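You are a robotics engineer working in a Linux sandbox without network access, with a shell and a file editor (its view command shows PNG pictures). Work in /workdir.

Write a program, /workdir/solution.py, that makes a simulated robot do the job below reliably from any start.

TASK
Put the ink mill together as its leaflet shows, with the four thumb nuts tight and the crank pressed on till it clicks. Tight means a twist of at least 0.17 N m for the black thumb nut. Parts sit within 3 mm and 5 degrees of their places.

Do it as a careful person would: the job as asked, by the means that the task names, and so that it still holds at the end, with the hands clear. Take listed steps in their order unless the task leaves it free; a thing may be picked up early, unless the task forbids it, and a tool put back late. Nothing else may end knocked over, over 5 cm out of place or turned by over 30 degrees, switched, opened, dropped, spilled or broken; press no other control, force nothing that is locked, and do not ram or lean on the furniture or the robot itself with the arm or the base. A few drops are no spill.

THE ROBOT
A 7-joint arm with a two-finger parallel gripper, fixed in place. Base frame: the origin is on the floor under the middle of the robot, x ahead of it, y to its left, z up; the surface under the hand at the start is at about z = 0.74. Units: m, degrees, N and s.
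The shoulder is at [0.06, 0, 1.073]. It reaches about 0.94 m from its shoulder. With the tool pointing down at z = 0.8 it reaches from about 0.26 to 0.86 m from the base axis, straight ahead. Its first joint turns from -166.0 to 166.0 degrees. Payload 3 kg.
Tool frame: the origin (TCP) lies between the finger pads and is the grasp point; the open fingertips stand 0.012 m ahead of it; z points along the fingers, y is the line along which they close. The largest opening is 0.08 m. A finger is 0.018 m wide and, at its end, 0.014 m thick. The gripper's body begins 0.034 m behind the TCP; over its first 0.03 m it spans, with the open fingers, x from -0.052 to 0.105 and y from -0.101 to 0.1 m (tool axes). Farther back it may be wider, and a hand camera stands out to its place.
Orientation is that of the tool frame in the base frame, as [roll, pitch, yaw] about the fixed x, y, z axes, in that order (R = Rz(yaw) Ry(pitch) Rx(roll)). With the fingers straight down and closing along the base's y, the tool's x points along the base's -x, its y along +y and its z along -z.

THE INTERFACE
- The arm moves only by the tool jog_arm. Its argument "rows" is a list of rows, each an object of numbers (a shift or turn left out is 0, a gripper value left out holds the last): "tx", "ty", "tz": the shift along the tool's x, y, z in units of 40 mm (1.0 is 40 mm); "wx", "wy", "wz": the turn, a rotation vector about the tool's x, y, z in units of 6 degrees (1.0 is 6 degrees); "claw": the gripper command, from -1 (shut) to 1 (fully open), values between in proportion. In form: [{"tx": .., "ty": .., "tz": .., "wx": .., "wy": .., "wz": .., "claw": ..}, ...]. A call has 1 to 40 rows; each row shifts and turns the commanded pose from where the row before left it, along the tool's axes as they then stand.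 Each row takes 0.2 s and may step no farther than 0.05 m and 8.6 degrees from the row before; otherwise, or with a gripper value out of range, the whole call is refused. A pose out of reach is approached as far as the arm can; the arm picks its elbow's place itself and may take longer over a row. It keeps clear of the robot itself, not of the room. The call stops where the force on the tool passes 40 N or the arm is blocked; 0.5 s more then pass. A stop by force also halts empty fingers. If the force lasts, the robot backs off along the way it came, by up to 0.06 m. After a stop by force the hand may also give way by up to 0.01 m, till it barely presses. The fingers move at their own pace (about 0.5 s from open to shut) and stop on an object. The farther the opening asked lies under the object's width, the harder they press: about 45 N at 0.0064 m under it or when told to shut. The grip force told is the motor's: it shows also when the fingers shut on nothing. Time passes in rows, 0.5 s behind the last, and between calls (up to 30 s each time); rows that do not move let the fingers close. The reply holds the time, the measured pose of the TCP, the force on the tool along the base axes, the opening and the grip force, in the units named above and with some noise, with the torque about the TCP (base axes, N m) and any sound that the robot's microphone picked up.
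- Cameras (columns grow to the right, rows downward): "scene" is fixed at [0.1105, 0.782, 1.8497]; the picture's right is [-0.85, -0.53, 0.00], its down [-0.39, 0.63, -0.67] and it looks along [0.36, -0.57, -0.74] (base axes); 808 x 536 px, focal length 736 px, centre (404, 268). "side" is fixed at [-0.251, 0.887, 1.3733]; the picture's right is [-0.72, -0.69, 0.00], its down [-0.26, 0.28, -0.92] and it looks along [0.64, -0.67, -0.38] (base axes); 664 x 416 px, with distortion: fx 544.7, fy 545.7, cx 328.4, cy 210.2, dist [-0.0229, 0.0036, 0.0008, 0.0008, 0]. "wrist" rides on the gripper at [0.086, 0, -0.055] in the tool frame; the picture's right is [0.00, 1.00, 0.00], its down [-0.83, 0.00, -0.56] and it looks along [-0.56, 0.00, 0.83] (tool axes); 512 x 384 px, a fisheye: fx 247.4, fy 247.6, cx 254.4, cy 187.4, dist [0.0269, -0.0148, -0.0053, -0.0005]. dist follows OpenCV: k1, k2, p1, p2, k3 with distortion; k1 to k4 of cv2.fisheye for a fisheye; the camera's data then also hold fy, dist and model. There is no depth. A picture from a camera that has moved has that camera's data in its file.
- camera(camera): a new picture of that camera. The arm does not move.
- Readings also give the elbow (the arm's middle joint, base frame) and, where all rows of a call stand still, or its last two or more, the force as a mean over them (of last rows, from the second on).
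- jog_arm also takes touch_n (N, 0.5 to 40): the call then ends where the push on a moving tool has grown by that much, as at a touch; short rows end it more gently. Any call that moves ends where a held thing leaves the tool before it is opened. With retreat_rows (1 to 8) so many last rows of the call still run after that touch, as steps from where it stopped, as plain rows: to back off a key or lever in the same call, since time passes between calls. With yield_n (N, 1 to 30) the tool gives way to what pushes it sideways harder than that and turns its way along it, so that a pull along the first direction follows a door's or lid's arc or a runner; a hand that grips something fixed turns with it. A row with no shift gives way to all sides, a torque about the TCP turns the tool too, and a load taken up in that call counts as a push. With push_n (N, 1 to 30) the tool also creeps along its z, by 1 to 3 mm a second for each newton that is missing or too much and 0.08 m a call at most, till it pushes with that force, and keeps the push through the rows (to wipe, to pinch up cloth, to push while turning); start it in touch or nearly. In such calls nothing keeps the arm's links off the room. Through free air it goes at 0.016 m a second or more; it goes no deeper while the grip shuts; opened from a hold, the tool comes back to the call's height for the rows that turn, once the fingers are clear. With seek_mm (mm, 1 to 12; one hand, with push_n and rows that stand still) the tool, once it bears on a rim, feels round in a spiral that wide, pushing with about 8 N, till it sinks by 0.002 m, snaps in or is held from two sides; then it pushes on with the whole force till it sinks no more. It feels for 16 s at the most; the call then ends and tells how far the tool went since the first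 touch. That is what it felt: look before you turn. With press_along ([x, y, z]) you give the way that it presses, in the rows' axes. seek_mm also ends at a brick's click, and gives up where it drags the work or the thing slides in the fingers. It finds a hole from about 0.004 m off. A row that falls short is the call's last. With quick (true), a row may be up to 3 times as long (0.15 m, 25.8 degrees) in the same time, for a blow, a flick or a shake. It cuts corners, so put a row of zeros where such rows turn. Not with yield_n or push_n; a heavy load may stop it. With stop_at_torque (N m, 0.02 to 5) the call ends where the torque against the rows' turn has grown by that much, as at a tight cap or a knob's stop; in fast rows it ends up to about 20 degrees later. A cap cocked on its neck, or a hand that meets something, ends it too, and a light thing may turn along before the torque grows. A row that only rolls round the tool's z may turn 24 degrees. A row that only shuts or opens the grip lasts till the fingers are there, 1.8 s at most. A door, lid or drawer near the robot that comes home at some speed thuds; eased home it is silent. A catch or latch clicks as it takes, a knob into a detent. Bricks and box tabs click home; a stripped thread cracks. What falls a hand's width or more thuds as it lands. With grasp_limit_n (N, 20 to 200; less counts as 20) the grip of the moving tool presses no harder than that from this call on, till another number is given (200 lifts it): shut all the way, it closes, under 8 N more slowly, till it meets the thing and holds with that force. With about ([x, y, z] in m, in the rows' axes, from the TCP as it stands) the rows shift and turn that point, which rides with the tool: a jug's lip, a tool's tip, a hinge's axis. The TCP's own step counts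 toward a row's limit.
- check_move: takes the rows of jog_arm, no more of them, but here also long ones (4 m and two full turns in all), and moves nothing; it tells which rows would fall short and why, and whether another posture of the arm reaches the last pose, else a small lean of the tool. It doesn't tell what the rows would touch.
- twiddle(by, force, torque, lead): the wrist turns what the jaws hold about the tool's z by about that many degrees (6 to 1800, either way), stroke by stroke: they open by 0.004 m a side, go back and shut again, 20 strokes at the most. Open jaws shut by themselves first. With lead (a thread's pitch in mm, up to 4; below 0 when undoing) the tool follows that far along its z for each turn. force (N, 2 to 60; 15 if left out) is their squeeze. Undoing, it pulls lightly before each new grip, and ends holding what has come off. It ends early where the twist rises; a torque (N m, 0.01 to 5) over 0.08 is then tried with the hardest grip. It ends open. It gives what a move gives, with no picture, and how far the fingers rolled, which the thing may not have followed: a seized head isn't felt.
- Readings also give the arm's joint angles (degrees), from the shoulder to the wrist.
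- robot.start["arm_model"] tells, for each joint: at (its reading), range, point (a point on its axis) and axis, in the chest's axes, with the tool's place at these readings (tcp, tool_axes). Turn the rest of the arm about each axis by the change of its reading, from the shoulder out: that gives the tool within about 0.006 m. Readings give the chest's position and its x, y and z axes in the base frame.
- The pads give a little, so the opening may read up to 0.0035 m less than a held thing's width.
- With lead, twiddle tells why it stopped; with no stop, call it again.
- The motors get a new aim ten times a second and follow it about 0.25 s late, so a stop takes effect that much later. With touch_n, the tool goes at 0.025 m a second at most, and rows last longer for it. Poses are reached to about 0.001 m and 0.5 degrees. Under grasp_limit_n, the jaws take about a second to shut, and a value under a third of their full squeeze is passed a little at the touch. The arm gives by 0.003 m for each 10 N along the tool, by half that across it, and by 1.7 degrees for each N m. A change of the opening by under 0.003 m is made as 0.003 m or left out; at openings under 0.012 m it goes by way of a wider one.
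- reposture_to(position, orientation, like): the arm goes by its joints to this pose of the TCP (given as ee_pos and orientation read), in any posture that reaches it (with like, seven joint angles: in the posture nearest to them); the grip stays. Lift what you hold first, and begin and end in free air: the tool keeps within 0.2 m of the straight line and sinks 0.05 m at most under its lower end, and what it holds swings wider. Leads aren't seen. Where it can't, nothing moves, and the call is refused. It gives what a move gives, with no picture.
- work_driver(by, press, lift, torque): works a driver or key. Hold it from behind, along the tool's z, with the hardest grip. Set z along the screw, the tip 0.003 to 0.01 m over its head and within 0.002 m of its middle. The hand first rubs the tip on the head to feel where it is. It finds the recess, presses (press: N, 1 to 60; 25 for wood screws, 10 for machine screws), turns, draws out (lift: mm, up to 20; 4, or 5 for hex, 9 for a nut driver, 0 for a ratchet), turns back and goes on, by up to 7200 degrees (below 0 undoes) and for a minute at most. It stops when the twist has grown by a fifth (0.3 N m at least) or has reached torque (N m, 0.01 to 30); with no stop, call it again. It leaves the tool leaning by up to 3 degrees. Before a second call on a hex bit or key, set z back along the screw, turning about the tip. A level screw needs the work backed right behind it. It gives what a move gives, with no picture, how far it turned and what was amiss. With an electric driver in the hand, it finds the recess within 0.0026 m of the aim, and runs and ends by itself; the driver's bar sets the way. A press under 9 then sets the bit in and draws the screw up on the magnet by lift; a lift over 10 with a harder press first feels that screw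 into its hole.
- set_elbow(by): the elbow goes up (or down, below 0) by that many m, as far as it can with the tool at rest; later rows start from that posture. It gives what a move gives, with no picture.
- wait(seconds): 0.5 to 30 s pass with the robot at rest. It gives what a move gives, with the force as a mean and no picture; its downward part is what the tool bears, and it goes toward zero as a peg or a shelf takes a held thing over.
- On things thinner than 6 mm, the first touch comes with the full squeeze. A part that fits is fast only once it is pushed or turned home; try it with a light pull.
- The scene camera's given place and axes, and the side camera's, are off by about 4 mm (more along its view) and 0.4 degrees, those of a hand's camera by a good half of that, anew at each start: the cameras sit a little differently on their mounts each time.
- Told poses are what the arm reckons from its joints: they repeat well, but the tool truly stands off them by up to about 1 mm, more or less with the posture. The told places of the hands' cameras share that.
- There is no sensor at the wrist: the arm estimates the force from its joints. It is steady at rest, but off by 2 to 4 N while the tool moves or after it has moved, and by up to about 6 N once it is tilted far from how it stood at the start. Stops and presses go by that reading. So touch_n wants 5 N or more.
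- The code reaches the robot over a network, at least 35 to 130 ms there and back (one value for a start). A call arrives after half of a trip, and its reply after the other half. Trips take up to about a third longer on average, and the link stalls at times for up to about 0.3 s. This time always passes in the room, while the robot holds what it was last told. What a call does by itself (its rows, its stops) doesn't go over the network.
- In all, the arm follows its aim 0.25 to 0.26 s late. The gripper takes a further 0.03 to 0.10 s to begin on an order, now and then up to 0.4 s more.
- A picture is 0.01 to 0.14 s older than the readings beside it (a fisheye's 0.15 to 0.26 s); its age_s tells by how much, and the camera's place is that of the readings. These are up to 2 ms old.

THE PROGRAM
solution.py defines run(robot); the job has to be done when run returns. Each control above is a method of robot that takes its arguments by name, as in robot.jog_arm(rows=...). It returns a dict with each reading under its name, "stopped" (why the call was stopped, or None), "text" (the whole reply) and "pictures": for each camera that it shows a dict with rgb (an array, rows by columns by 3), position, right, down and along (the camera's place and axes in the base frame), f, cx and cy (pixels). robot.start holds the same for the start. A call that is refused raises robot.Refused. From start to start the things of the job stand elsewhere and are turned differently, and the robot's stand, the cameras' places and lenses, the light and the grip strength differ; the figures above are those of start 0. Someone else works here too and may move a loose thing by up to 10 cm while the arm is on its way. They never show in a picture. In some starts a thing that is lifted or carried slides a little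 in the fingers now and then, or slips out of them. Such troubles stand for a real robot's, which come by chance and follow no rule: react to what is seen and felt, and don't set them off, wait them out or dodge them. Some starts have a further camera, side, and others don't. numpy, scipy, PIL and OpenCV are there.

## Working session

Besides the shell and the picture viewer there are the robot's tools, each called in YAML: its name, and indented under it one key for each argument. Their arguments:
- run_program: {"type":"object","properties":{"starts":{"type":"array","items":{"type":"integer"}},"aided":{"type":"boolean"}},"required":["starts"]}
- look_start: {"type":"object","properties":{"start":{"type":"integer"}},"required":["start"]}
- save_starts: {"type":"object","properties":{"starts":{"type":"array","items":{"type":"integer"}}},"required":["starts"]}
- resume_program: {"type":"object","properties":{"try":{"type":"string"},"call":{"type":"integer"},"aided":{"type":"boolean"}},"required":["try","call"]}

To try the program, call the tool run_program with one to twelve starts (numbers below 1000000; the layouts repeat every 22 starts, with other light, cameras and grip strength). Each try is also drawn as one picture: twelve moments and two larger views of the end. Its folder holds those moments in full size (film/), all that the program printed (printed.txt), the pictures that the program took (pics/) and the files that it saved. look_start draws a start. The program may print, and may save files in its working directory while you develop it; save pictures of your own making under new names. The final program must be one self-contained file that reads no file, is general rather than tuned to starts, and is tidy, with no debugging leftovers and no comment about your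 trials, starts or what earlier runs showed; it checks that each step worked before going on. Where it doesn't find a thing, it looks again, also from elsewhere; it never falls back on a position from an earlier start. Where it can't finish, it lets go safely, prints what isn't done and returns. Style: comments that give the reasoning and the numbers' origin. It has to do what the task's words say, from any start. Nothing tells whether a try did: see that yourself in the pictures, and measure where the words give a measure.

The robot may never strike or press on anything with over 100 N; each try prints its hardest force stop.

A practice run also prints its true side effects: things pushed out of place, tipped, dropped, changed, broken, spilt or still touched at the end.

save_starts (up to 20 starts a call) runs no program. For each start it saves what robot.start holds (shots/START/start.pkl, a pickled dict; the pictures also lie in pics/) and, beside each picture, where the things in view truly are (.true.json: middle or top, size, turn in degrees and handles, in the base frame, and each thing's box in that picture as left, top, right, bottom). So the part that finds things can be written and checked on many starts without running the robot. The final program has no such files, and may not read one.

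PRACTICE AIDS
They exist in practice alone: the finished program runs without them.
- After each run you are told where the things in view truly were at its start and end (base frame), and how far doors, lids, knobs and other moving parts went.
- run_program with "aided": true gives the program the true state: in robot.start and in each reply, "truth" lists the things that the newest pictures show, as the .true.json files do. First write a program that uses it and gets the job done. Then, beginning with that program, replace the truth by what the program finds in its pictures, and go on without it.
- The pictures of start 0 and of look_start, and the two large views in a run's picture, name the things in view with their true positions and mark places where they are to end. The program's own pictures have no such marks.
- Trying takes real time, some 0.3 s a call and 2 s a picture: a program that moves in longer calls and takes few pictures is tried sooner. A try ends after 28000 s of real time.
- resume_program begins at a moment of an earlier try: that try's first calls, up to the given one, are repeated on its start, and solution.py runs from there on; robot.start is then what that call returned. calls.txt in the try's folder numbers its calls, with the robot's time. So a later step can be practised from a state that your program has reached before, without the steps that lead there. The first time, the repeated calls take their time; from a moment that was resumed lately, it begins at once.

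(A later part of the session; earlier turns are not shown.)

View /workdir/pics/a.png

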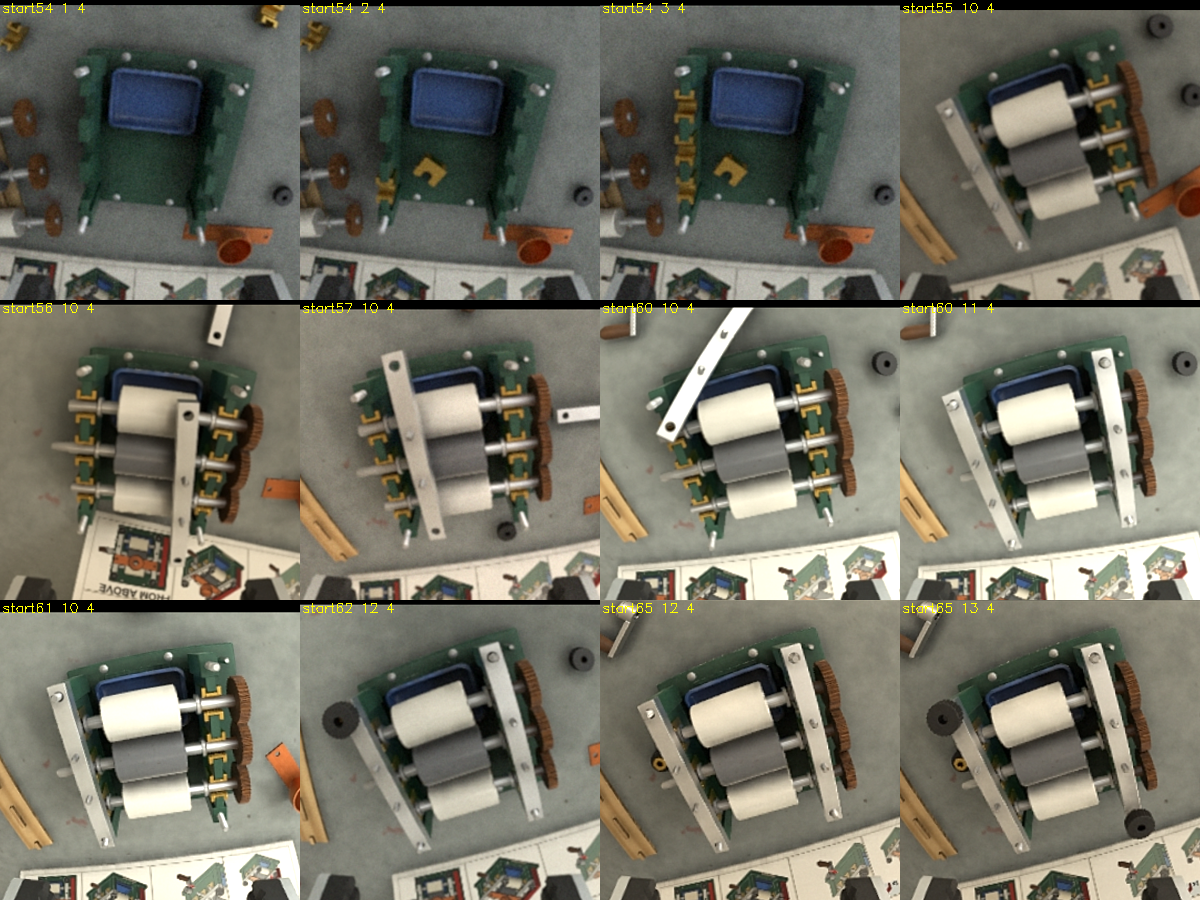

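```bash
cd /workdir && ls && ls dev && wc -l dev/*.py && cat dev/p1_geom.py
```

```text
dev
dev_backup_a
dev_backup_b
dev_backup_c
dev_backup_d
pics
runs
shots
solution.py
start0
M3.pkl
base0.py
build.py
cal6.pkl
camutil.py
dr.py
e1.py
e2.py
ed.py
exp.py
frame0.pkl
frames.pkl
h1.pkl
h2.pkl
hh.py
inj_a.py
inj_drop.py
inj_mill.py
joint.py
joint0.pkl
leaf.pkl
lg.py
m_frame.py
metro.py
mm.py
mont.py
o0
o1.txt
o2.txt
o7
off.py
old
om.py
p1_geom.py
p2_shapes.py
p3_find.py
p4_arm.py
p5_plan.py
p6_job.py
p6_old.py
rep.py
sheet.py
st.py
stats.py
t.py
t1.py
t10.py
t11.py
t12.py
t13.py
t14.py
t15.py
t16.py
t17.py
t18.py
t2.py
t3.py
t4.py
t5.py
t6.py
t7.py
t8.py
t9.py
tw.py
x.py
x_dev.py
x_exp.py
    44 dev/base0.py
    13 dev/build.py
    38 dev/camutil.py
    14 dev/dr.py
    90 dev/e1.py
    11 dev/e2.py
     4 dev/ed.py
     3 dev/exp.py
    15 dev/hh.py
     8 dev/inj_a.py
    31 dev/inj_drop.py
    30 dev/inj_mill.py
   125 dev/joint.py
     7 dev/lg.py
    25 dev/m_frame.py
    64 dev/metro.py
    16 dev/mm.py
    12 dev/mont.py
    55 dev/off.py
    22 dev/om.py
   386 dev/p1_geom.py
   161 dev/p2_shapes.py
   437 dev/p3_find.py
   177 dev/p4_arm.py
   417 dev/p5_plan.py
   545 dev/p6_job.py
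   338 dev/p6_old.py
    28 dev/rep.py
    28 dev/sheet.py
    11 dev/st.py
    19 dev/stats.py
    21 dev/t.py
    18 dev/t1.py
    21 dev/t10.py
    10 dev/t11.py
    33 dev/t12.py
    27 dev/t13.py
    13 dev/t14.py
    20 dev/t15.py
    41 dev/t16.py
    47 dev/t17.py
    19 dev/t18.py
    12 dev/t2.py
    22 dev/t3.py
    16 dev/t4.py
    23 dev/t5.py
    42 dev/t6.py
    20 dev/t7.py
    43 dev/t8.py
    15 dev/t9.py
    17 dev/tw.py
    13 dev/x.py
    58 dev/x_dev.py
    37 dev/x_exp.py
  3762 total
import contextlib
import dataclasses
import functools
import itertools

import cv2
import numpy as np
from scipy.spatial import ConvexHull, cKDTree
from scipy.spatial.transform import Rotation

MM = 0.001
EX, EY, EZ = np.eye(3)


# ---------------------------------------------------------------- poses

def unit(v):
    v = np.asarray(v, float)
    return v / np.sqrt((v * v).sum(-1, keepdims=True) + 1e-24)


def cross(a, b):
    return np.array([a[1] * b[2] - a[2] * b[1], a[2] * b[0] - a[0] * b[2], a[0] * b[1] - a[1] * b[0]])


def pose(p=(0, 0, 0), R=None):
    T = np.eye(4)
    T[:3, 3] = p
    if R is not None:
        T[:3, :3] = R
    return T


def shift(x=0.0, y=0.0, z=0.0):
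    return pose((x, y, z))


def raised(T, height):
    return shift(z=height) @ T


def turn(axis, degrees):
    return pose(R=Rotation.from_rotvec(unit(axis) * degrees, degrees=True).as_matrix())


def about(point, R):
    """The turn R, made about a point instead of the origin."""
    return pose(point) @ R @ pose(-point)


def inv(T):
    return pose(-T[:3, :3].T @ T[:3, 3], T[:3, :3].T)


def apply(T, points):
    return np.asarray(points, float) @ T[:3, :3].T + T[:3, 3]


def motion(x):
    """The pose given by six numbers: a shift (m) and a rotation vector (rad)."""
    return pose(x[:3], Rotation.from_rotvec(x[3:6]).as_matrix())


def numbers(T):
    return np.r_[T[:3, 3], Rotation.from_matrix(T[:3, :3]).as_rotvec()]


def gap(A, B):
    """How far two poses lie apart, in m and in degrees."""
    x = numbers(inv(A) @ B)
    return np.linalg.norm(x[:3]), np.degrees(np.linalg.norm(x[3:]))


def alike(A, B, metres, degrees):
    return bool(np.all(np.array(gap(A, B)) < (metres, degrees)))


def angle(a, b):
    return np.degrees(np.arccos(np.clip(unit(a) @ unit(b), -1, 1)))


def heading(v):
    return np.degrees(np.arctan2(v[1], v[0]))


def across(v):
    """Two unit vectors square to v and to each other."""
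    a = unit(cross(v, EZ if abs(unit(v)[2]) < 0.9 else EX))
    return a, cross(unit(v), a)


# ---------------------------------------------------------------- shapes

class Shape:
    """A rigid thing: convex solids, and the edges by which a camera knows it.

    It is built from measures in mm and kept in m. What is added takes the
    `colour` and the `lip` that are set then. A lip is a rounded edge round the
    z axis, which shows only where one of its two faces is turned from the eye:
    1 if they face up and outward, -1 if up and inward, or down and outward.
    """

    def __init__(self, spacing=1.5, colour=None):
        self.spacing, self.colour, self.lip = spacing * MM, colour, 0
        self.solids, self.colours, self.rods, self._edges = [], [], [], []

    def hull(self, corners):
        corners = np.array(corners, float) * MM
        planes = ConvexHull(corners).equations
        planes = planes[np.sort(np.unique(planes.round(7), axis=0, return_index=True)[1])]
        self.solids.append((corners, planes))
        self.colours.append(self.colour)

    def line(self, a, b, crease=False):
        a, b = np.array(a, float) * MM, np.array(b, float) * MM
        n = max(1, int(np.linalg.norm(b - a) / self.spacing + 0.3))
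        points = a + np.outer((np.arange(n) + 0.5) / n, b - a)
        self._edges.append((points, np.tile(unit(b - a), (n, 1)), [crease] * n, [self.lip] * n))

    def arc(self, centre, u, v, radius, start=0, end=360):
        n = max(2, int(np.radians(end - start) * radius * MM / min(self.spacing, MM) + 0.3))
        a = np.radians(start + (end - start) * (np.arange(n) + 0.5) / n)[:, None]
        points = (np.array(centre) + radius * (np.cos(a) * u + np.sin(a) * v)) * MM
        self._edges.append((points, np.cos(a) * v - np.sin(a) * u, [False] * n, [self.lip] * n))

    def box(self, x, y, z, edges=True):
        corners = np.array(list(itertools.product(x, y, z)), float)
        self.hull(corners)
        for i, j in itertools.combinations(range(8), 2):
            if edges and i ^ j in (1, 2, 4):
                self.line(corners[i], corners[j], crease=True)

    def rod(self, a, b, ra, rb=None, rims=(0, 1)):
        a, b, rb = np.array(a, float), np.array(b, float), ra if rb is None else rb
        u, v = across(b - a)
        ring = np.array([np.cos(t) * u + np.sin(t) * v for t in np.arange(16) * np.pi / 8])
        self.hull(np.r_[a + ra * ring, b + rb * ring])
        self.rods.append((a * MM, b * MM, ra * MM, rb * MM))
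        for k in rims:
            self.arc((a, b)[k], u, v, (ra, rb)[k])

    def done(self):
        """Finishes the shape. Seams between flush boxes are no edges and are dropped."""
        self.corners = np.concatenate([c for c, _ in self.solids])
        self.centres = np.array([c.mean(0) for c, _ in self.solids])
        self.radii = np.array([np.linalg.norm(c - c.mean(0), axis=1).max() for c, _ in self.solids])
        self.middle = (self.corners.min(0) + self.corners.max(0)) / 2
        self.radius = np.linalg.norm(self.corners - self.middle, axis=1).max()
        if self._edges:
            points, tangents, crease, lip = (np.concatenate(a) for a in zip(*self._edges))
            u, v = np.roll(tangents, 1, axis=1), np.roll(tangents, 2, axis=1)
            filled = sum(self.depth(points + 0.2 * MM * (i * u + j * v)) > 0
                         for i in (-1, 1) for j in (-1, 1))
            keep = ~crease | (filled % 2 == 1)
            walls = np.cross(tangents, EZ)
            walls *= (lip * np.sign(np.sum(walls * points, axis=1)))[:, None]
            self.points, self.tangents, self.walls = points[keep], tangents[keep], walls[keep]
        return self

    def skin(self, spacing):
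        """Points spread over the surface, their outward normals and their colours."""
        rng = np.random.default_rng(0)
        found = []
        for (corners, _), colour in zip(self.solids, self.colours):
            hull = ConvexHull(corners)
            faces = corners[hull.simplices]
            area = np.linalg.norm(np.cross(*(faces[:, 1:] - faces[:, :1]).swapaxes(0, 1)), axis=1)
            n = int(area.sum() / 2 / spacing ** 2) + 1
            pick = np.searchsorted(np.cumsum(area), (np.arange(n) + 0.5) / n * area.sum())
            points = np.einsum("ni,nij->nj", rng.dirichlet(np.ones(3), n), faces[pick])
            found.append((points, hull.equations[pick, :3], np.full(n, colour, object)))
        points, normals, colours = (np.concatenate(a) for a in zip(*found))
        outer = self.depth(points + 0.3 * MM * normals) < 0
        return points[outer], normals[outer], colours[outer]

    def depth(self, points):
        """How deep points lie inside; below zero, how far outside at least."""
        return np.max([-(p[:, :3] @ points.T + p[:, 3:]).max(0) for _, p in self.solids], axis=0)

    def hides(self, points, eye, grow=-0.12 * MM):
        """Which points the shape, grown by a margin, hides from the eye."""
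        hidden = np.zeros(len(points), bool)
        rays, to = points - eye, self.centres - eye
        ahead = np.maximum(unit(rays) @ to.T, 0)
        near = (to * to).sum(1) - ahead ** 2 < (self.radii + 2 * abs(grow)) ** 2
        for k in np.flatnonzero(near.any(0)):
            some, planes = np.flatnonzero(near[:, k]), self.solids[k][1]
            rate = planes[:, :3] @ rays[some].T + 1e-15
            t = (grow - planes[:, :3] @ eye - planes[:, 3])[:, None] / rate
            enter, leave = np.where(rate < 0, t, 0).max(0), np.where(rate < 0, 1, t).min(0)
            hidden[some] |= np.maximum(enter, 0) < np.minimum(leave, 1)
        return hidden

    def outline(self, eye):
        """Points and tangents of all edges, with the lips and the rods' flanks as the eye sees them."""
        sight = eye - self.points
        sharp = np.sum(self.walls * sight, axis=1) * sight[:, 2] <= 0
        points, tangents = [self.points[sharp]], [self.tangents[sharp]]
        for a, b, ra, rb in self.rods:
            length, axis = np.linalg.norm(b - a), unit(b - a)
            along = (eye - a) @ axis
            away = eye - a - along * axis
            cos = np.clip((ra + (rb - ra) * along / length) / np.linalg.norm(away), -1, 1)
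            n = max(1, int(length / self.spacing + 0.3))
            for side in (-1, 1):
                out = cos * unit(away) + side * np.sqrt(1 - cos ** 2) * cross(axis, unit(away))
                first, last = a + ra * out, b + rb * out
                points.append(first + np.outer((np.arange(n) + 0.5) / n, last - first))
                tangents.append(np.tile(unit(last - first), (n, 1)))
        return np.concatenate(points), np.concatenate(tangents)


# ---------------------------------------------------------------- pictures

class View:
    """A picture with its camera.

    `mount` corrects the camera's told place; `tint` is its colour cast, if that is known.
    """

    def __init__(self, picture, mount=np.eye(4), tint=None):
        self.rgb, self.tint = np.ascontiguousarray(picture["rgb"]), tint
        axes = np.array([picture["right"], picture["down"], picture["along"]], float).T
        self.told = pose(picture["position"], Rotation.from_matrix(axes).as_matrix())
        self.T = self.told @ mount
        self.focal = np.array([picture["f"], picture.get("fy", picture["f"])])
        self.centre = np.array([picture["cx"], picture["cy"]])
        self.fisheye = picture.get("model") == "fisheye"
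        self.dist = np.array(picture.get("dist", np.zeros(5)), float)
        self.size = np.array(self.rgb.shape[1::-1])
        self.cover = []  # posed shapes that stand in this view's way
        self.smooth = cv2.GaussianBlur(self.rgb.astype(np.float32), (0, 0), 0.6)

    @property
    def eye(self):
        return self.T[:3, 3]

    def grid(self, step=1):
        return np.mgrid[0:self.size[0]:step, 0:self.size[1]:step].T

    def _stretch(self, t):
        k = self.dist
        return 1 + t ** 2 * (k[0] + t ** 2 * (k[1] + t ** 2 * (k[2] + t ** 2 * k[3])))

    def pixels(self, q):
        """Pixels of points that are given in the camera's axes."""
        if self.fisheye:
            r = np.maximum(np.hypot(q[..., 0], q[..., 1]), 1e-12)
            t = np.minimum(np.arctan2(r, q[..., 2]), 1.4)
            xy = q[..., :2] * (t * self._stretch(t) / r)[..., None]
        else:
            xy = q[..., :2] / np.maximum(q[..., 2:], 1e-6)
            r2 = np.minimum(np.sum(xy ** 2, axis=-1, keepdims=True), 2)
            xy = xy * (1 + r2 * (self.dist[0] + r2 * self.dist[1]))
        return xy * self.focal + self.centre

    def project(self, points):
        return self.pixels(apply(inv(self.T), points))

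    def rays(self, pixels):
        xy = (np.asarray(pixels, float) - self.centre) / self.focal
        bent = np.maximum(np.linalg.norm(xy, axis=-1, keepdims=True), 1e-9)
        t = bent
        for _ in range(8):
            t = bent / (self._stretch(t) if self.fisheye
                        else 1 + t ** 2 * (self.dist[0] + t ** 2 * self.dist[1]))
        t = t if self.fisheye else np.arctan(t)
        return np.concatenate([xy / bent * np.sin(t), np.cos(t)], axis=-1) @ self.T[:3, :3].T

    def on_level(self, pixels, z):
        rays = self.rays(pixels)
        return self.eye + rays * (z - self.eye[2]) / np.minimum(rays[..., 2:], -1e-3)

    def inside(self, pixels, margin=3):
        ok = np.all((pixels > margin) & (pixels < self.size - 1 - margin), axis=-1)
        if self.fisheye:  # its picture fades to black outside a circle
            ok &= np.linalg.norm(pixels - self.centre, axis=-1) < 1.03 * self.focal[0] - margin
        return ok

    def sample(self, pixels, image=None):
        """Colours (or another image's values) between the pixels."""
        image = self.smooth if image is None else image
        flat = np.asarray(pixels, np.float32).reshape(-1, 2)
        padded = np.zeros((len(flat) // 1024 + 1, 1024, 2), np.float32)
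        padded.reshape(-1, 2)[:len(flat)] = flat
        out = cv2.remap(image, padded, None, cv2.INTER_CUBIC, borderMode=cv2.BORDER_REPLICATE)
        return out.reshape((-1,) + image.shape[2:])[:len(flat)].reshape(
            np.shape(pixels)[:-1] + image.shape[2:])


def covered(view, points, cover, grow=0.0):
    """Which points lie behind one of the posed shapes in `cover`."""
    hidden = np.zeros(len(points), bool)
    if cover and len(points):
        to = np.array([apply(T, shape.middle) for shape, T in cover]) - view.eye
        off = (to * to).sum(1) - np.maximum(unit(points - view.eye) @ to.T, 0).max(0) ** 2
        for (shape, T), miss in zip(cover, off):
            if miss < (shape.radius + 2 * abs(grow)) ** 2:
                back = inv(T)
                hidden |= shape.hides(apply(back, points), apply(back, view.eye), grow)
    return hidden


class Edges:
    """The visible edges of a posed shape, matched to the edges in a picture.

    Each edge point looks along its normal for a steep change of colour, up to
    `reach` pixels away. With a long reach the points first agree on one shift
    of the whole outline, so that each doesn't run to an edge of its own.
    """

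    def __init__(self, view, shape, T, reach, cover=()):
        eye = apply(inv(T), view.eye)
        points, tangents = shape.outline(eye)
        world = apply(T, points)
        at = view.project(world)
        keep = np.flatnonzero(view.inside(at, 4))
        keep = keep[~shape.hides(points[keep], eye)]
        keep = keep[~covered(view, world[keep], cover, 0.7 * MM)]
        way = view.project(apply(T, points[keep] + 1e-4 * tangents[keep])) - at[keep]
        self.view, self.index, self.points = view, keep, points[keep]
        at, along = at[keep], unit(way)
        self.normals = along[:, ::-1] * [1, -1]

        steps = np.arange(-reach - 1, reach + 1.01, 0.5)
        line = at[:, None] + steps[:, None] * self.normals[:, None]
        profile = np.mean([view.sample(line + s * along[:, None]) for s in (-1.5, 0, 1.5)], axis=0)
        slope = np.linalg.norm(profile[:, 2:] - profile[:, :-2], axis=2)
        steps = steps[2:-2]
        left, mid, right = slope[:, :-2], slope[:, 1:-1], slope[:, 2:]
        expected, width = np.zeros((len(at), 1)), 0.6 * reach
        if reach > 4 and len(at):
            shifts = np.mgrid[-reach:reach + 1, -reach:reach + 1].reshape(2, -1)
            shifts = shifts[:, np.hypot(*shifts) <= reach]
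            some = slice(None, None, len(at) // 400 + 1)
            votes = cv2.GaussianBlur(mid[some] / (mid[some] + 20), (7, 1), 0.15 * reach)
            column = np.rint(2 * (self.normals[some] @ shifts + reach - 0.5)).astype(int)
            votes = np.take_along_axis(votes, column.clip(0, len(steps) - 1), axis=1).sum(0)
            agreed = shifts[:, np.argmax(votes * (1 - 0.08 * (np.hypot(*shifts) / reach) ** 2))]
            expected, width = (self.normals @ agreed)[:, None], 0.35 * reach
        merit = np.where((mid > left) & (mid >= right), np.sqrt(mid), 0)
        merit = merit * np.exp(-0.5 * ((steps - expected) / width) ** 2)
        best = (np.arange(len(at)), merit.argmax(1))
        bend = np.minimum(left[best] - 2 * mid[best] + right[best], -1e-6)
        self.offset = steps[best[1]] + np.clip(0.25 * (left[best] - right[best]) / bend, -0.3, 0.3)
        self.found = at + self.offset[:, None] * self.normals
        self.strength = np.where(merit[best] > 0, mid[best], 0)

        # Grain gives slopes of about 4. An edge seen end-on tells little, and
        # two edges that lie nearer together than the blur pull at each other.
        self.weight = self.strength ** 2 / (self.strength ** 2 + 8.0 ** 2)
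        scale = 1e-4 * view.focal[0] / np.linalg.norm(world[keep] - view.eye, axis=1)
        self.share = np.minimum(np.linalg.norm(way, axis=1) / scale, 1)
        if len(at):
            i, j = cKDTree(at).query_pairs(4.0, output_type="ndarray").T
            apart = np.abs(np.sum((at[i] - at[j]) * self.normals[i], axis=1))
            crowded = (apart > 0.6) & (apart < 3) & (np.abs(np.sum(along[i] * along[j], 1)) > 0.8)
            self.share[np.unique(np.r_[i[crowded], j[crowded]])] *= 0.15
        self.weight *= self.share

    def misses(self, T, camera=None, points=None):
        """Pixels by which the edges of the shape at T miss those found."""
        camera = self.view.T if camera is None else camera
        at = self.view.pixels(apply(inv(camera) @ T, self.points if points is None else points))
        return np.sum((at - self.found) * self.normals, axis=1)

    def support(self, T):
        """The share of the edges that the picture bears out."""
        hit = (np.abs(self.misses(T)) < 1.0) & (self.strength > 6)
        return np.sum(self.share * hit) / max(np.sum(self.share), 1e-9)


def solve(misses, weight, x, spread, scale, rounds=4):
    """Robust least squares. `spread` is how far each unknown is expected from zero.

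    Neighbouring edge points share their errors, so each counts as good to one pixel only.
    """
    x, spread = np.array(x, float), np.asarray(spread, float)
    r = misses(x)
    J = np.array([(misses(x + 1e-6 * e) - r) / 1e-6 for e in np.eye(len(x))]).T
    for _ in range(rounds):
        w = weight / (1 + (r / scale) ** 2) ** 2
        step = -np.linalg.solve(J.T @ (w[:, None] * J) + np.diag(spread ** -2),
                                J.T @ (w * r) + x / spread ** 2)
        x, r = x + step, r + J @ step
    return x
```

```bash
cd /workdir && cat dev/p3_find.py
```

```text
# ---------------------------------------------------------------- finding things

TABLE_Z = 0.74  # told by the task
SHOULDER = np.array([0.06, 0.0, 1.073])

# Hue (degrees), saturation and brightness of each colour, as ranges, after the
# picture has been divided by the colour of the table around it.
COLOURS = {
    "green": ((100, 180), (0.16, 1), (0, 9)),
    "blue": ((205, 240), (0.22, 1), (0.2, 9)),
    "brass": ((31, 62), (0.25, 1), (0.2, 9)),
    "brown": ((10, 32), (0.25, 0.78), (0.15, 1.0)),
    "copper": ((10, 36), (0.48, 1), (0.3, 9)),
    "red": ((-15, 12), (0.35, 1), (0.2, 9)),
    "black": ((-60, 300), (0, 0.25), (0, 0.63)),
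    "sheen": ((-60, 300), (0, 0.25), (0, 0.88)),  # black that faces up
    "white": ((-60, 300), (0, 0.18), (1.16, 9)),
    "shiny": ((-60, 300), (0, 0.18), (1.12, 9)),  # steel that faces up
    "steel": ((-60, 300), (0, 0.2), (0, 9)),
    "dull": ((-60, 300), (0, 0.2), (0, 1.3)),
    "table": ((-60, 300), (0, 0.12), (0.62, 1.2)),
}


def tints(view):
    """Red and blue against green (logarithms) at every fourth pixel, and where these may be the table's."""
    grid, small = view.grid(4), view.smooth[::4, ::4] + 1
    plain = view.inside(grid) & (small.min(2) > 0.55 * small.max(2)) & (small.max(2) > 30)
    near = plain & (np.linalg.norm(view.on_level(grid, TABLE_Z)[..., :2] - (0.45, 0), axis=-1) < 0.5)
    return np.log(small[..., ::2] / small[..., 1:2]), plain, near if near.sum() > 500 else plain


def table_tint(view):
    """In a wide view the table has the commonest plain colour: climbs to the peak of the tints."""
    tint, _, near = tints(view)
    peak = np.median(tint[near], axis=0)
    for width in (0.1, 0.06, 0.04):
        weights = np.exp(-0.5 * np.sum((tint[near] - peak) ** 2, axis=1) / width ** 2)
        peak = np.average(tint[near], axis=0, weights=weights + 1e-9)
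    return peak


def colour_maps(view):
    """For each colour a map of the picture that tells where it shows; "open" is what isn't covered."""
    if not hasattr(view, "maps"):
        peak = table_tint(view) if view.tint is None else view.tint
        tint, plain, near = tints(view)
        grey = np.exp(-0.5 * np.sum((tint - peak) ** 2, axis=2) / 0.04 ** 2) * plain
        grid, green = view.grid(4), view.smooth[::4, ::4, 1] + 1
        light = np.full_like(green, np.median(green[grey * near >= 0.5 * np.max(grey * near)]))
        for width, blur in ((0.35, 16), (0.15, 7)):  # follow the shadows, pass over the things
            w = (grey * np.exp(-0.5 * (np.log(green / light) / width) ** 2)).astype(np.float32)
            light = ((cv2.GaussianBlur(w * green, (0, 0), blur) + 0.01 * light)
                     / (cv2.GaussianBlur(w, (0, 0), blur) + 0.01))
        table = cv2.resize(light, tuple(view.size))[..., None] * np.exp([peak[0], 0, peak[1]])
        hsv = cv2.cvtColor(((view.smooth + 1) / table).astype(np.float32), cv2.COLOR_RGB2HSV)
        hsv[..., 0] = (hsv[..., 0] + 60) % 360 - 60
        view.hsv = hsv  #DEV
        seen = view.inside(view.grid())
        view.maps = {name: (cv2.inRange(hsv, *np.array(box, float).T) > 0) & seen
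                     for name, box in COLOURS.items()}
        behind = covered(view, view.eye + view.rays(grid).reshape(-1, 3), view.cover, MM)
        view.maps["open"] = seen & (cv2.resize(np.float32(behind).reshape(grid.shape[:2]),
                                               tuple(view.size)) == 0)
    return view.maps


def edge_maps(view):
    """For each of eight directions, how steep an edge runs across it near each pixel, 0 to 1."""
    if not hasattr(view, "slopes"):
        gx, gy = (cv2.Sobel(view.smooth, -1, *d, scale=0.125) for d in ((1, 0), (0, 1)))
        view.slopes = []
        for a in np.arange(8) * np.pi / 8:
            along, over = (np.sqrt(((gx * c + gy * s) ** 2).sum(2))
                           for c, s in ((np.cos(a), np.sin(a)), (-np.sin(a), np.cos(a))))
            slope = np.maximum(over - along, 0).astype(np.float32)
            view.slopes.append(cv2.blur(cv2.dilate(slope / (slope + 8), np.ones((3, 3))), (3, 3)))
        view.slopes = np.array(view.slopes)
    return view.slopes


def shows(view, colour, pixels):
    """Whether these pixels have that colour."""
    u, v = np.clip(np.rint(pixels).astype(int), 0, view.size - 1).T
    return colour_maps(view)[colour][v, u]


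def blobs(view, colour, cover):
    """Patches of a colour: the area (m^2), points on the table behind it, whether it is cut short.

    The patches are taken a second time without their thin parts, which may
    join a thing to a shadow or to its neighbour.
    """
    maps, found = colour_maps(view), []
    v, u = np.nonzero(maps[colour] & maps["open"])
    floor = view.on_level(np.c_[u, v], TABLE_Z)
    keep = np.flatnonzero((np.linalg.norm(floor[:, :2] - SHOULDER[:2], axis=1) < 1.05)  # in reach
                          & (unit(floor - view.eye)[:, 2] < -0.55))  # not seen at too flat an angle
    keep = keep[~covered(view, floor[keep], cover, 2 * MM)]
    v, u, floor = v[keep], u[keep], floor[keep]
    area = (np.linalg.norm(floor - view.eye, axis=1) / view.focal[0]) ** 2
    mask = np.zeros(view.rgb.shape[:2], np.uint8)
    mask[v, u] = 1
    border = cv2.dilate(np.uint8(~maps["open"] | (maps[colour] & (mask == 0))),
                        np.ones((5, 5), np.uint8))[v, u] > 0
    for thin in (3, 11):
        disc = cv2.getStructuringElement(cv2.MORPH_ELLIPSE, (thin, thin))
        core = cv2.dilate(cv2.morphologyEx(mask, cv2.MORPH_OPEN, disc), np.ones((3, 3), np.uint8))
        label = cv2.connectedComponents(core)[1][v, u]
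        for k in np.flatnonzero(np.bincount(label, minlength=1) > 15):
            size, blob = area[label == k].sum(), floor[label == k]
            if k and not any(np.linalg.norm(blob.mean(0) - b.mean(0)) < 0.004 for _, b, _ in found):
                found.append((size, blob[::len(blob) // 120 + 1],
                              thin > 3 or border[label == k].any()))
    return found


class Kind:
    """One kind of part: its shape, the colours that give it away and the ways it can lie.

    `rests` are turns of the shape, the usual ones first, and `usual` is their
    number; `period` is the turn about the vertical that leaves it looking the
    same. A hold is a place for the TCP, the line of closing and the width there.
    `plain` tells how plainly the part stands out where it usually lies.
    """

    def __init__(self, name, shape, seeds, period, rests=(pose(),), usual=1, holds=(), grain=2.0,
                 plain=1.0):
        self.name, self.shape, self.period, self.usual, self.plain = name, shape, period, usual, plain
        self.holds = [(np.array(at) * MM, axis, width * MM) for at, axis, width in holds]
        self.skin, self.normals, self.colours = shape.skin(grain * MM)
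        self.seeds = {c: (self.skin[self.colours == c].mean(0),  # its middle, its mean outline
                          np.sum(self.colours == c) * (grain * MM) ** 2 / 4) for c in seeds}
        self.middle, self.radius = shape.middle, shape.radius
        self.centre = self.skin.mean(0)  # near enough its centre of mass
        self.rests = [shift(z=R[2, 3] - apply(pose(R=R[:3, :3]), shape.corners)[:, 2].min())
                      @ pose(R=R[:3, :3]) for R in rests]
        painted = np.flatnonzero(self.colours != None)  # noqa: E711
        self.painted = painted[::len(painted) // 500 + 1]
        self.core = (self.skin - 1.5 * MM * self.normals)[self.painted]
        self.points = np.r_[shape.skin(4 * MM)[0], shape.corners]  # what the hand may not touch

    def on_table(self, T):
        """The pose moved up or down till the part touches the table."""
        return raised(T, TABLE_Z - apply(T, self.shape.corners)[:, 2].min())

    def tilt(self, T):
        """By how many degrees the part lies off its usual rests."""
        return min(angle(T[2, :3], rest[2, :3]) for rest in self.rests[:self.usual])

    def rests_about(self, T, axis):
        """The turns about a level axis after which the part lies still on the table.

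        These are the lows of its centre of mass. With each comes how far it
        could be tipped either way and still fall back. All are in degrees.
        """
        angles = np.arange(-180, 180)
        arms = (self.shape.corners - self.centre) @ T[:3, :3].T
        height = -(np.outer(np.cos(np.radians(angles)), arms[:, 2])
                   + np.outer(np.sin(np.radians(angles)), arms @ cross(EZ, axis))).min(1)
        rising = np.roll(height, -1) > height
        highs = angles[np.roll(rising, 1) & ~rising]
        return [(low, ((low - highs) % 360).min(), ((highs - low) % 360).min())
                for low in angles[rising & ~np.roll(rising, 1)]]

    def likeness(self, view, T, cover=None):
        """The share of the part's visible skin that has the right colour.

        With `cover` given, also tells what share of the skin is in sight at all.
        """
        eye, pick = apply(inv(T), view.eye), self.painted
        facing = np.sum(unit(eye - self.skin[pick]) * self.normals[pick], axis=1)
        pick, facing = pick[facing > 0.2], facing[facing > 0.2]
        if cover is not None:
            own = self.shape.hides(self.skin[pick], eye)
            pick, facing = pick[~own], facing[~own]
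        world = apply(T, self.skin[pick])
        pixels = view.project(world)
        weight = facing * view.inside(pixels) * (
            shows(view, "open", pixels) if cover is None
            else ~covered(view, world, [*cover, *view.cover]))
        right, colours = np.zeros(len(pick)), self.colours[pick]
        up = self.normals[pick] @ T[2, :3] > 0.75  # the light comes from above
        colours[((colours == "shiny") | (colours == "white")) & ~up] = "steel"
        colours[(colours == "black") & up] = "sheen"
        for colour in set(colours):
            right[colours == colour] = shows(view, colour, pixels[colours == colour])
        share = weight @ right / max(weight.sum(), 1e-9)
        return share if cover is None else (share, weight.sum() / max(facing.sum(), 1e-9))


# A find's mark is a product of three shares (see `examine`): over SURE each is
# about 0.8 or more; under LIKELY, 0.7 each, it is taken for a brush or a shadow.
SURE, LIKELY = 0.55, 0.33

# How far a thing may be from where it is expected: along x, y, z (m) and about them (rad).
ON_TABLE = (0.02, 0.02, 1e-6, 1e-6, 1e-6, 0.5)
PROPPED = (0.01, 0.01, 0.01, 0.2, 0.2, 0.3)  # it has fallen against another thing
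NARROW, WIDE = (5, 3, 2), (14, 8, 4, 2, 2)  # how many pixels away edges are sought, round by round


def fit(shape, views, T, spread=ON_TABLE, reaches=NARROW, cover=(), axes=None):
    """Moves a shape till its edges meet those in the views.

    `spread` tells how far it may well lie from T, along and about `axes`: by
    default the base's axes, through the shape's middle. Gives the pose and
    the share of its edges that were seen.
    """
    if axes is None:
        axes = pose(apply(T, shape.corners.mean(0)))
    rest, x = inv(axes) @ T, np.zeros(6)
    for reach in reaches:
        edges = [Edges(v, shape, axes @ motion(x) @ rest, reach, [*cover, *v.cover]) for v in views]

        def misses(y):
            return np.concatenate([e.misses(axes @ motion(y) @ rest) for e in edges])

        x = solve(misses, np.concatenate([e.weight for e in edges]), x, spread, 0.45 * reach)
    T = axes @ motion(x) @ rest
    return T, np.average([e.support(T) for e in edges], weights=[len(e.points) + 1e-9 for e in edges])


def guesses(kind, view, blob, colour, rest):
    """Poses of a part, resting that way, that would explain a blob; the best first."""
    anchor = apply(rest, kind.seeds[colour][0])
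    middle = blob.mean(0) + anchor[2] / (view.eye[2] - TABLE_Z) * (view.eye - blob.mean(0))

    def posed(x):
        return (shift(*middle[:2], TABLE_Z) @ turn(EZ, x[2])
                @ shift(x[0] - anchor[0], x[1] - anchor[1]) @ rest)

    @functools.lru_cache(maxsize=None)
    def outline(yaw):
        eye = apply(inv(posed((0, 0, yaw))), view.eye)
        points, tangents = (a[::len(a) // 150 + 1] for a in kind.shape.outline(eye))
        return np.array([points, points + MM * tangents])

    def merit(x):
        T = posed(x)
        at, beyond = view.project(apply(T, outline(round(x[2], -1))))
        way = np.rint(np.arctan2(*(beyond - at).T[::-1]) * 8 / np.pi).astype(int) % 8
        u, v = np.clip(np.rint(at).astype(int), 0, view.size - 1).T
        return (edge_maps(view)[way, v, u].mean() * kind.likeness(view, T)
                * covered(view, blob, [(kind.shape, T)], 1.5 * MM).mean())

    step = min(15, np.degrees(0.008 / kind.radius))
    period = kind.period if rest is kind.rests[0] else 360
    yaws = np.linspace(0, period, max(1, int(period / step)), endpoint=False)
    merits = np.array([merit((0, 0, a)) for a in yaws])
    peaks = np.flatnonzero((merits >= np.roll(merits, 1)) & (merits >= np.roll(merits, -1))
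                           & (merits > max(0.05, 0.7 * merits.max())))
    found = []
    for k in sorted(peaks, key=lambda k: -merits[k])[:3]:
        x, best = np.array([0, 0, yaws[k]]), merits[k]
        for size in (6, 2):
            for move in np.diag([size * MM, size * MM, step * size / 12 * (period > 0)]):
                for sign in SIDES:
                    while move.any() and (better := merit(x + sign * move)) > best + 1e-3:
                        x, best = x + sign * move, better
        found.append((best, posed(x)))
    return [T for best, T in sorted(found, key=lambda f: -f[0]) if best > 0.1]


def on_bare_table(kind, view, T, cover):
    """The share of a narrow band round the part that shows the table."""
    eye, own = apply(inv(T), view.eye), kind.skin[::len(kind.skin) // 150 + 1]
    u, v = across(kind.middle - eye)
    band = np.concatenate([own + 6 * MM * way for way in (u, v, -u, -v)])
    band = apply(T, band[~kind.shape.hides(eye + 2 * (band - eye), eye, 2 * MM)])
    pixels = view.project(band)
    pixels = pixels[view.inside(pixels)]
    pixels = pixels[~covered(view, view.on_level(pixels, TABLE_Z), [*cover, *view.cover], 2 * MM)]
    return (np.sum(shows(view, "dull", pixels)) + 1) / (len(pixels) + 1)


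def overlap(kind, T, shape, place, share=0.05):
    """Whether a part at T would lie inside another thing."""
    T = inv(place) @ T
    return (np.linalg.norm(apply(T, kind.middle) - shape.middle) < kind.radius + shape.radius
            and np.mean(shape.depth(apply(T, kind.core)) > 0) > share)


def examine(kind, views, T, cover, reaches=NARROW, spread=ON_TABLE):
    """Fits a part that lies on the table to the views that show it best.

    Gives its pose and a mark from 0 to 1: the share of its edges that are
    seen, times the share of its skin that has the right colour, times the
    share of bare table round it.
    """
    middle = apply(T, kind.middle)
    near = [v for v in views if v.inside(v.project(middle), 8)]
    near = sorted(near, key=lambda v: np.linalg.norm(v.eye - middle) / v.focal[0])[:4]
    sight = [kind.likeness(v, T, cover)[1] / np.linalg.norm(v.eye - middle) for v in near]
    best = [near[k] for k in np.argsort(sight)[::-1][:2] if sight[k] > 0.65 * max(sight) > 0]
    if not best:
        return T, 0.0
    # Rounded edges look up to 1.5 mm lower than they are, which a second view notices.
    level, spread = T[2, 3], np.maximum(spread, (0, 0, 0.5 * MM * (len(best) - 1), 0, 0, 0))
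    T, support = fit(kind.shape, best, T, spread, reaches, cover)
    if any(overlap(kind, T, shape, place) for shape, place in cover):
        return T, 0.0
    shares, seen = np.array([kind.likeness(v, T, cover) for v in best]).T
    shares *= [min(1, 1.25 * on_bare_table(kind, v, T, cover)) for v in best]
    return (raised(T, np.clip(level - T[2, 3], 0, 1.5 * MM)),
            support * np.average(shares, weights=seen + 1e-9) * min(1, 1.7 * seen.max()) / kind.plain)


def examine_fallen(kind, views, T, cover, reaches=NARROW):
    """As `examine`, for a part that may also lean on something. That has to fit clearly better."""
    flat, mark = examine(kind, views, T, cover, reaches)
    if mark < 0.7:
        propped, other = examine(kind, views, flat, cover, WIDE, PROPPED)
        low = apply(propped, kind.shape.corners)[:, 2].min() - TABLE_Z
        if -0.003 < low < 0.025 and 0.8 * other > mark:
            return propped, 0.8 * other
    return flat, mark


def detect(kinds, views, cover, fallen=False):
    """Parts of these kinds in the views, outside `cover`: (mark, kind, pose), the best first.

    Parts that have `fallen` may lie any way up.
    """
    patches = []
    for colour in {c for kind in kinds for c in kind.seeds}:
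        for view in views:
            for area, blob, cut in blobs(view, colour, cover):
                pixel = np.linalg.norm(blob.mean(0) - view.eye) / view.focal[0]
                patches.append(((cut, pixel), view, colour, area, blob))
    found = []
    for _, view, colour, area, blob in sorted(patches, key=lambda p: p[0]):
        sure = [(kind.shape, T) for mark, kind, T in found if mark > SURE]
        if covered(view, blob, sure, 3 * MM).mean() > 0.85:
            continue
        for kind in kinds:
            if colour in kind.seeds and 0.2 < area / kind.seeds[colour][1] < 2.5:
                for rest in kind.rests[:None if fallen else kind.usual]:
                    for T in guesses(kind, view, blob, colour, rest):
                        others = [other for other in sure if not overlap(kind, T, *other)]
                        T, mark = (examine_fallen if fallen else examine)(
                            kind, views, T, [*cover, *others])
                        found.append((mark, kind, T))
    kept = []
    for mark, kind, T in sorted(found, key=lambda f: -f[0]):
        if mark > 0.6 * LIKELY and not any(overlap(kind, T, k.shape, place) for _, k, place in kept):
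            kept.append((mark, kind, T))
    return kept


def identify(kind, views, T, cover):
    """Makes sure from close views how a part lies near T: as thought, end for end, or another way up."""
    middle = apply(T, kind.middle)
    found = [examine_fallen(kind, views, about(middle, turn(EZ, a)) @ T, cover, WIDE) for a in (0, 180)]
    found += [(other, mark) for mark, _, other in detect([kind], views, cover, fallen=True)
              if np.linalg.norm(apply(other, kind.middle) - middle) < kind.radius + 0.01]
    note("identify", [(f[1], kind.tilt(f[0])) for f in found])  #DEV
    return max(found, key=lambda f: f[1])


def calibrate(pictures, frame, covers):
    """The hand camera's true seat and the frame's pose, from pictures round the frame."""
    spread = [3 * MM] * 3 + [0.007] * 3 + [0.02, 0.02, 0.3 * MM, 1e-3, 1e-3, 0.1]
    x, views = np.zeros(12), [View(p) for p in pictures]
    for reach in (16, 10, 6, 4, 3, 2, 2):
        for v in views:
            v.T = v.told @ motion(x[:6])
        edges = [Edges(v, FRAME.shape, frame @ motion(x[6:]), reach, c) for v, c in zip(views, covers)]

        def misses(y):
            return np.concatenate([e.misses(frame @ motion(y[6:]), e.view.told @ motion(y[:6]))
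                                   for e in edges])

        x = solve(misses, np.concatenate([e.weight for e in edges]), x, spread, 0.45 * reach)
    frame = frame @ motion(x[6:])
    return motion(x[:6]), frame, np.mean([e.support(frame) for e in edges])


def find_leaflet(views, frame):
    """The leaflet stands by the frame and faces the robot; its rim is brighter than all round it.

    Its print has edges too, so the likeliest places are all fitted. Gives the best, as `fit` does.
    """
    rim, way = LEAFLET.shape.points[::4], LEAFLET.shape.tangents[::4]
    inward = 0.012 * unit(np.cross(way, np.cross(rim.mean(0) - rim, way)))
    places = np.mgrid[-0.4:0.41:0.02, -0.4:0.41:0.02, 0:1].reshape(3, -1).T + frame[:3, 3]
    yaws = heading(frame[:3, 3] - SHOULDER) + np.arange(-60, 61, 5)
    merits = np.zeros((len(places), len(yaws)))
    for view in views:
        light = np.log(cv2.GaussianBlur(view.smooth.mean(2), (0, 0), 1.5) + 5)
        light[~colour_maps(view)["open"] | colour_maps(view)["green"]] = np.nan
        for k, yaw in enumerate(yaws):
            a, b = (view.project(apply(turn(EZ, yaw), rim + j * inward) + places[:, None]) for j in SIDES)
            merits[:, k] += np.nansum(np.tanh(5 * (view.sample(b, light) - view.sample(a, light))), axis=1)
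    return max((fit(LEAFLET.shape, views, pose(places[k]) @ turn(EZ, yaws[merits[k].argmax()]),
                    ON_TABLE, (20, *WIDE), [(FRAME.shape, frame)])
                for k in np.argsort(-merits.max(1))[:50]), key=lambda found: found[1])


def round_holds(z, width):
    return [((0, 0, z), turn(EZ, a)[:3, 0], width) for a in range(0, 180, 30)]


ON_SIDE, ON_END, UPSIDE_DOWN = turn(EX, 90), turn(EY, 90), turn(EX, 180)
ON_RACK, ON_ARM = shift(z=5.3 * MM), shift(z=-2.4 * MM)  # the crank lies on its arm, not its hub
LEAFLET = Kind("leaflet", leaflet_shape(), [], 360, grain=10)
FRAME = Kind("frame", frame_shape(), ["green"], 360, grain=4)

# The heights of the holds keep the fingertips (12 mm beyond the TCP) above
# what lies round the part in the mill: ribs, collars, the cap bars. The later
# holds are for parts that are hemmed in or have fallen over.
DISH = Kind("dish", dish_shape(), ["blue"], 180, holds=[
    ((0, 0, 20.5), EX, 54), *[((0, k * 38.3, 18), EY, 2.5) for k in SIDES],
    *[((k * 25.6, 0, 18), EX, 2.5) for k in SIDES]])
BLOCK = Kind("bearing block", block_shape(), ["brass"], 180, (pose(), ON_SIDE, ON_END, UPSIDE_DOWN),
             holds=[((0, 0, 15), EY, 14.8), ((0, 0, 14), EX, 25.8)], grain=1.5)
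# The rollers lie on a wooden rack, and the drive roller is as grey as the table.
ROLLER = Kind("white roller", roller_shape(False), ["white"], 360, (ON_RACK, pose()), plain=0.9,
              holds=[((0, 4, 4), EX, 36.4), ((0, 0, 21.5), EY, 55)])
DRIVE = Kind("drive roller", roller_shape(True), ["brown"], 360, (ON_RACK, pose()), plain=0.8,
             holds=[((0, 0, 21.5), EY, 55), ((0, 4, 4), EX, 36.4)])
BAR = Kind("cap bar", bar_shape(), ["shiny"], 180, (pose(), ON_SIDE), holds=[
    ((0, 0, 15.5), EY, 14), *[((k * 42, 0, 14), EY, 14) for k in SIDES],
    *[((0, 0, z), EX, 41.6) for z in (25.5, 21)], ((0, 0, 6), EZ, 12)])
NUT = Kind("thumb nut", nut_shape(), ["black"], 0, (pose(), UPSIDE_DOWN, ON_SIDE, turn(EX, 46.5)),
           holds=round_holds(14.5, 23.4))
HOPPER = Kind("hopper", hopper_shape(), ["copper"], 180, (pose(), turn(EY, 68), UPSIDE_DOWN),
              holds=round_holds(33, 44) + [((0, k * 45, 12), EX, 26) for k in SIDES])
GUARD = Kind("guard", guard_shape(), ["red"], 360, (pose(), ON_SIDE, inv(ON_SIDE)), grain=3, holds=[
    ((0, 0, 75), EY, 15.8), *[((k * 62, 0, 70), EY, 15.8) for k in SIDES],
    *[((k * 66.2, 0, z), EX, 13.4) for k in SIDES for z in (10, 50)]])
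CRANK = Kind("crank", crank_shape(), ["brown"], 360,
             (ON_ARM @ ON_END, ON_ARM @ inv(ON_END), inv(ON_SIDE)), usual=2, holds=[
                 ((0, -17, 0), EZ, 17.8), ((0, -19.5, 0), EZ, 17.8), ((0, -25, -39.6), EZ, 14.5),
                 ((0, -3, -24), EY, 5.5), ((0, -14, 0), EX, 17.8)])
WANTED = {DISH: 1, BLOCK: 6, ROLLER: 2, DRIVE: 1, BAR: 2, NUT: 4, HOPPER: 1, GUARD: 1, CRANK: 1}
```

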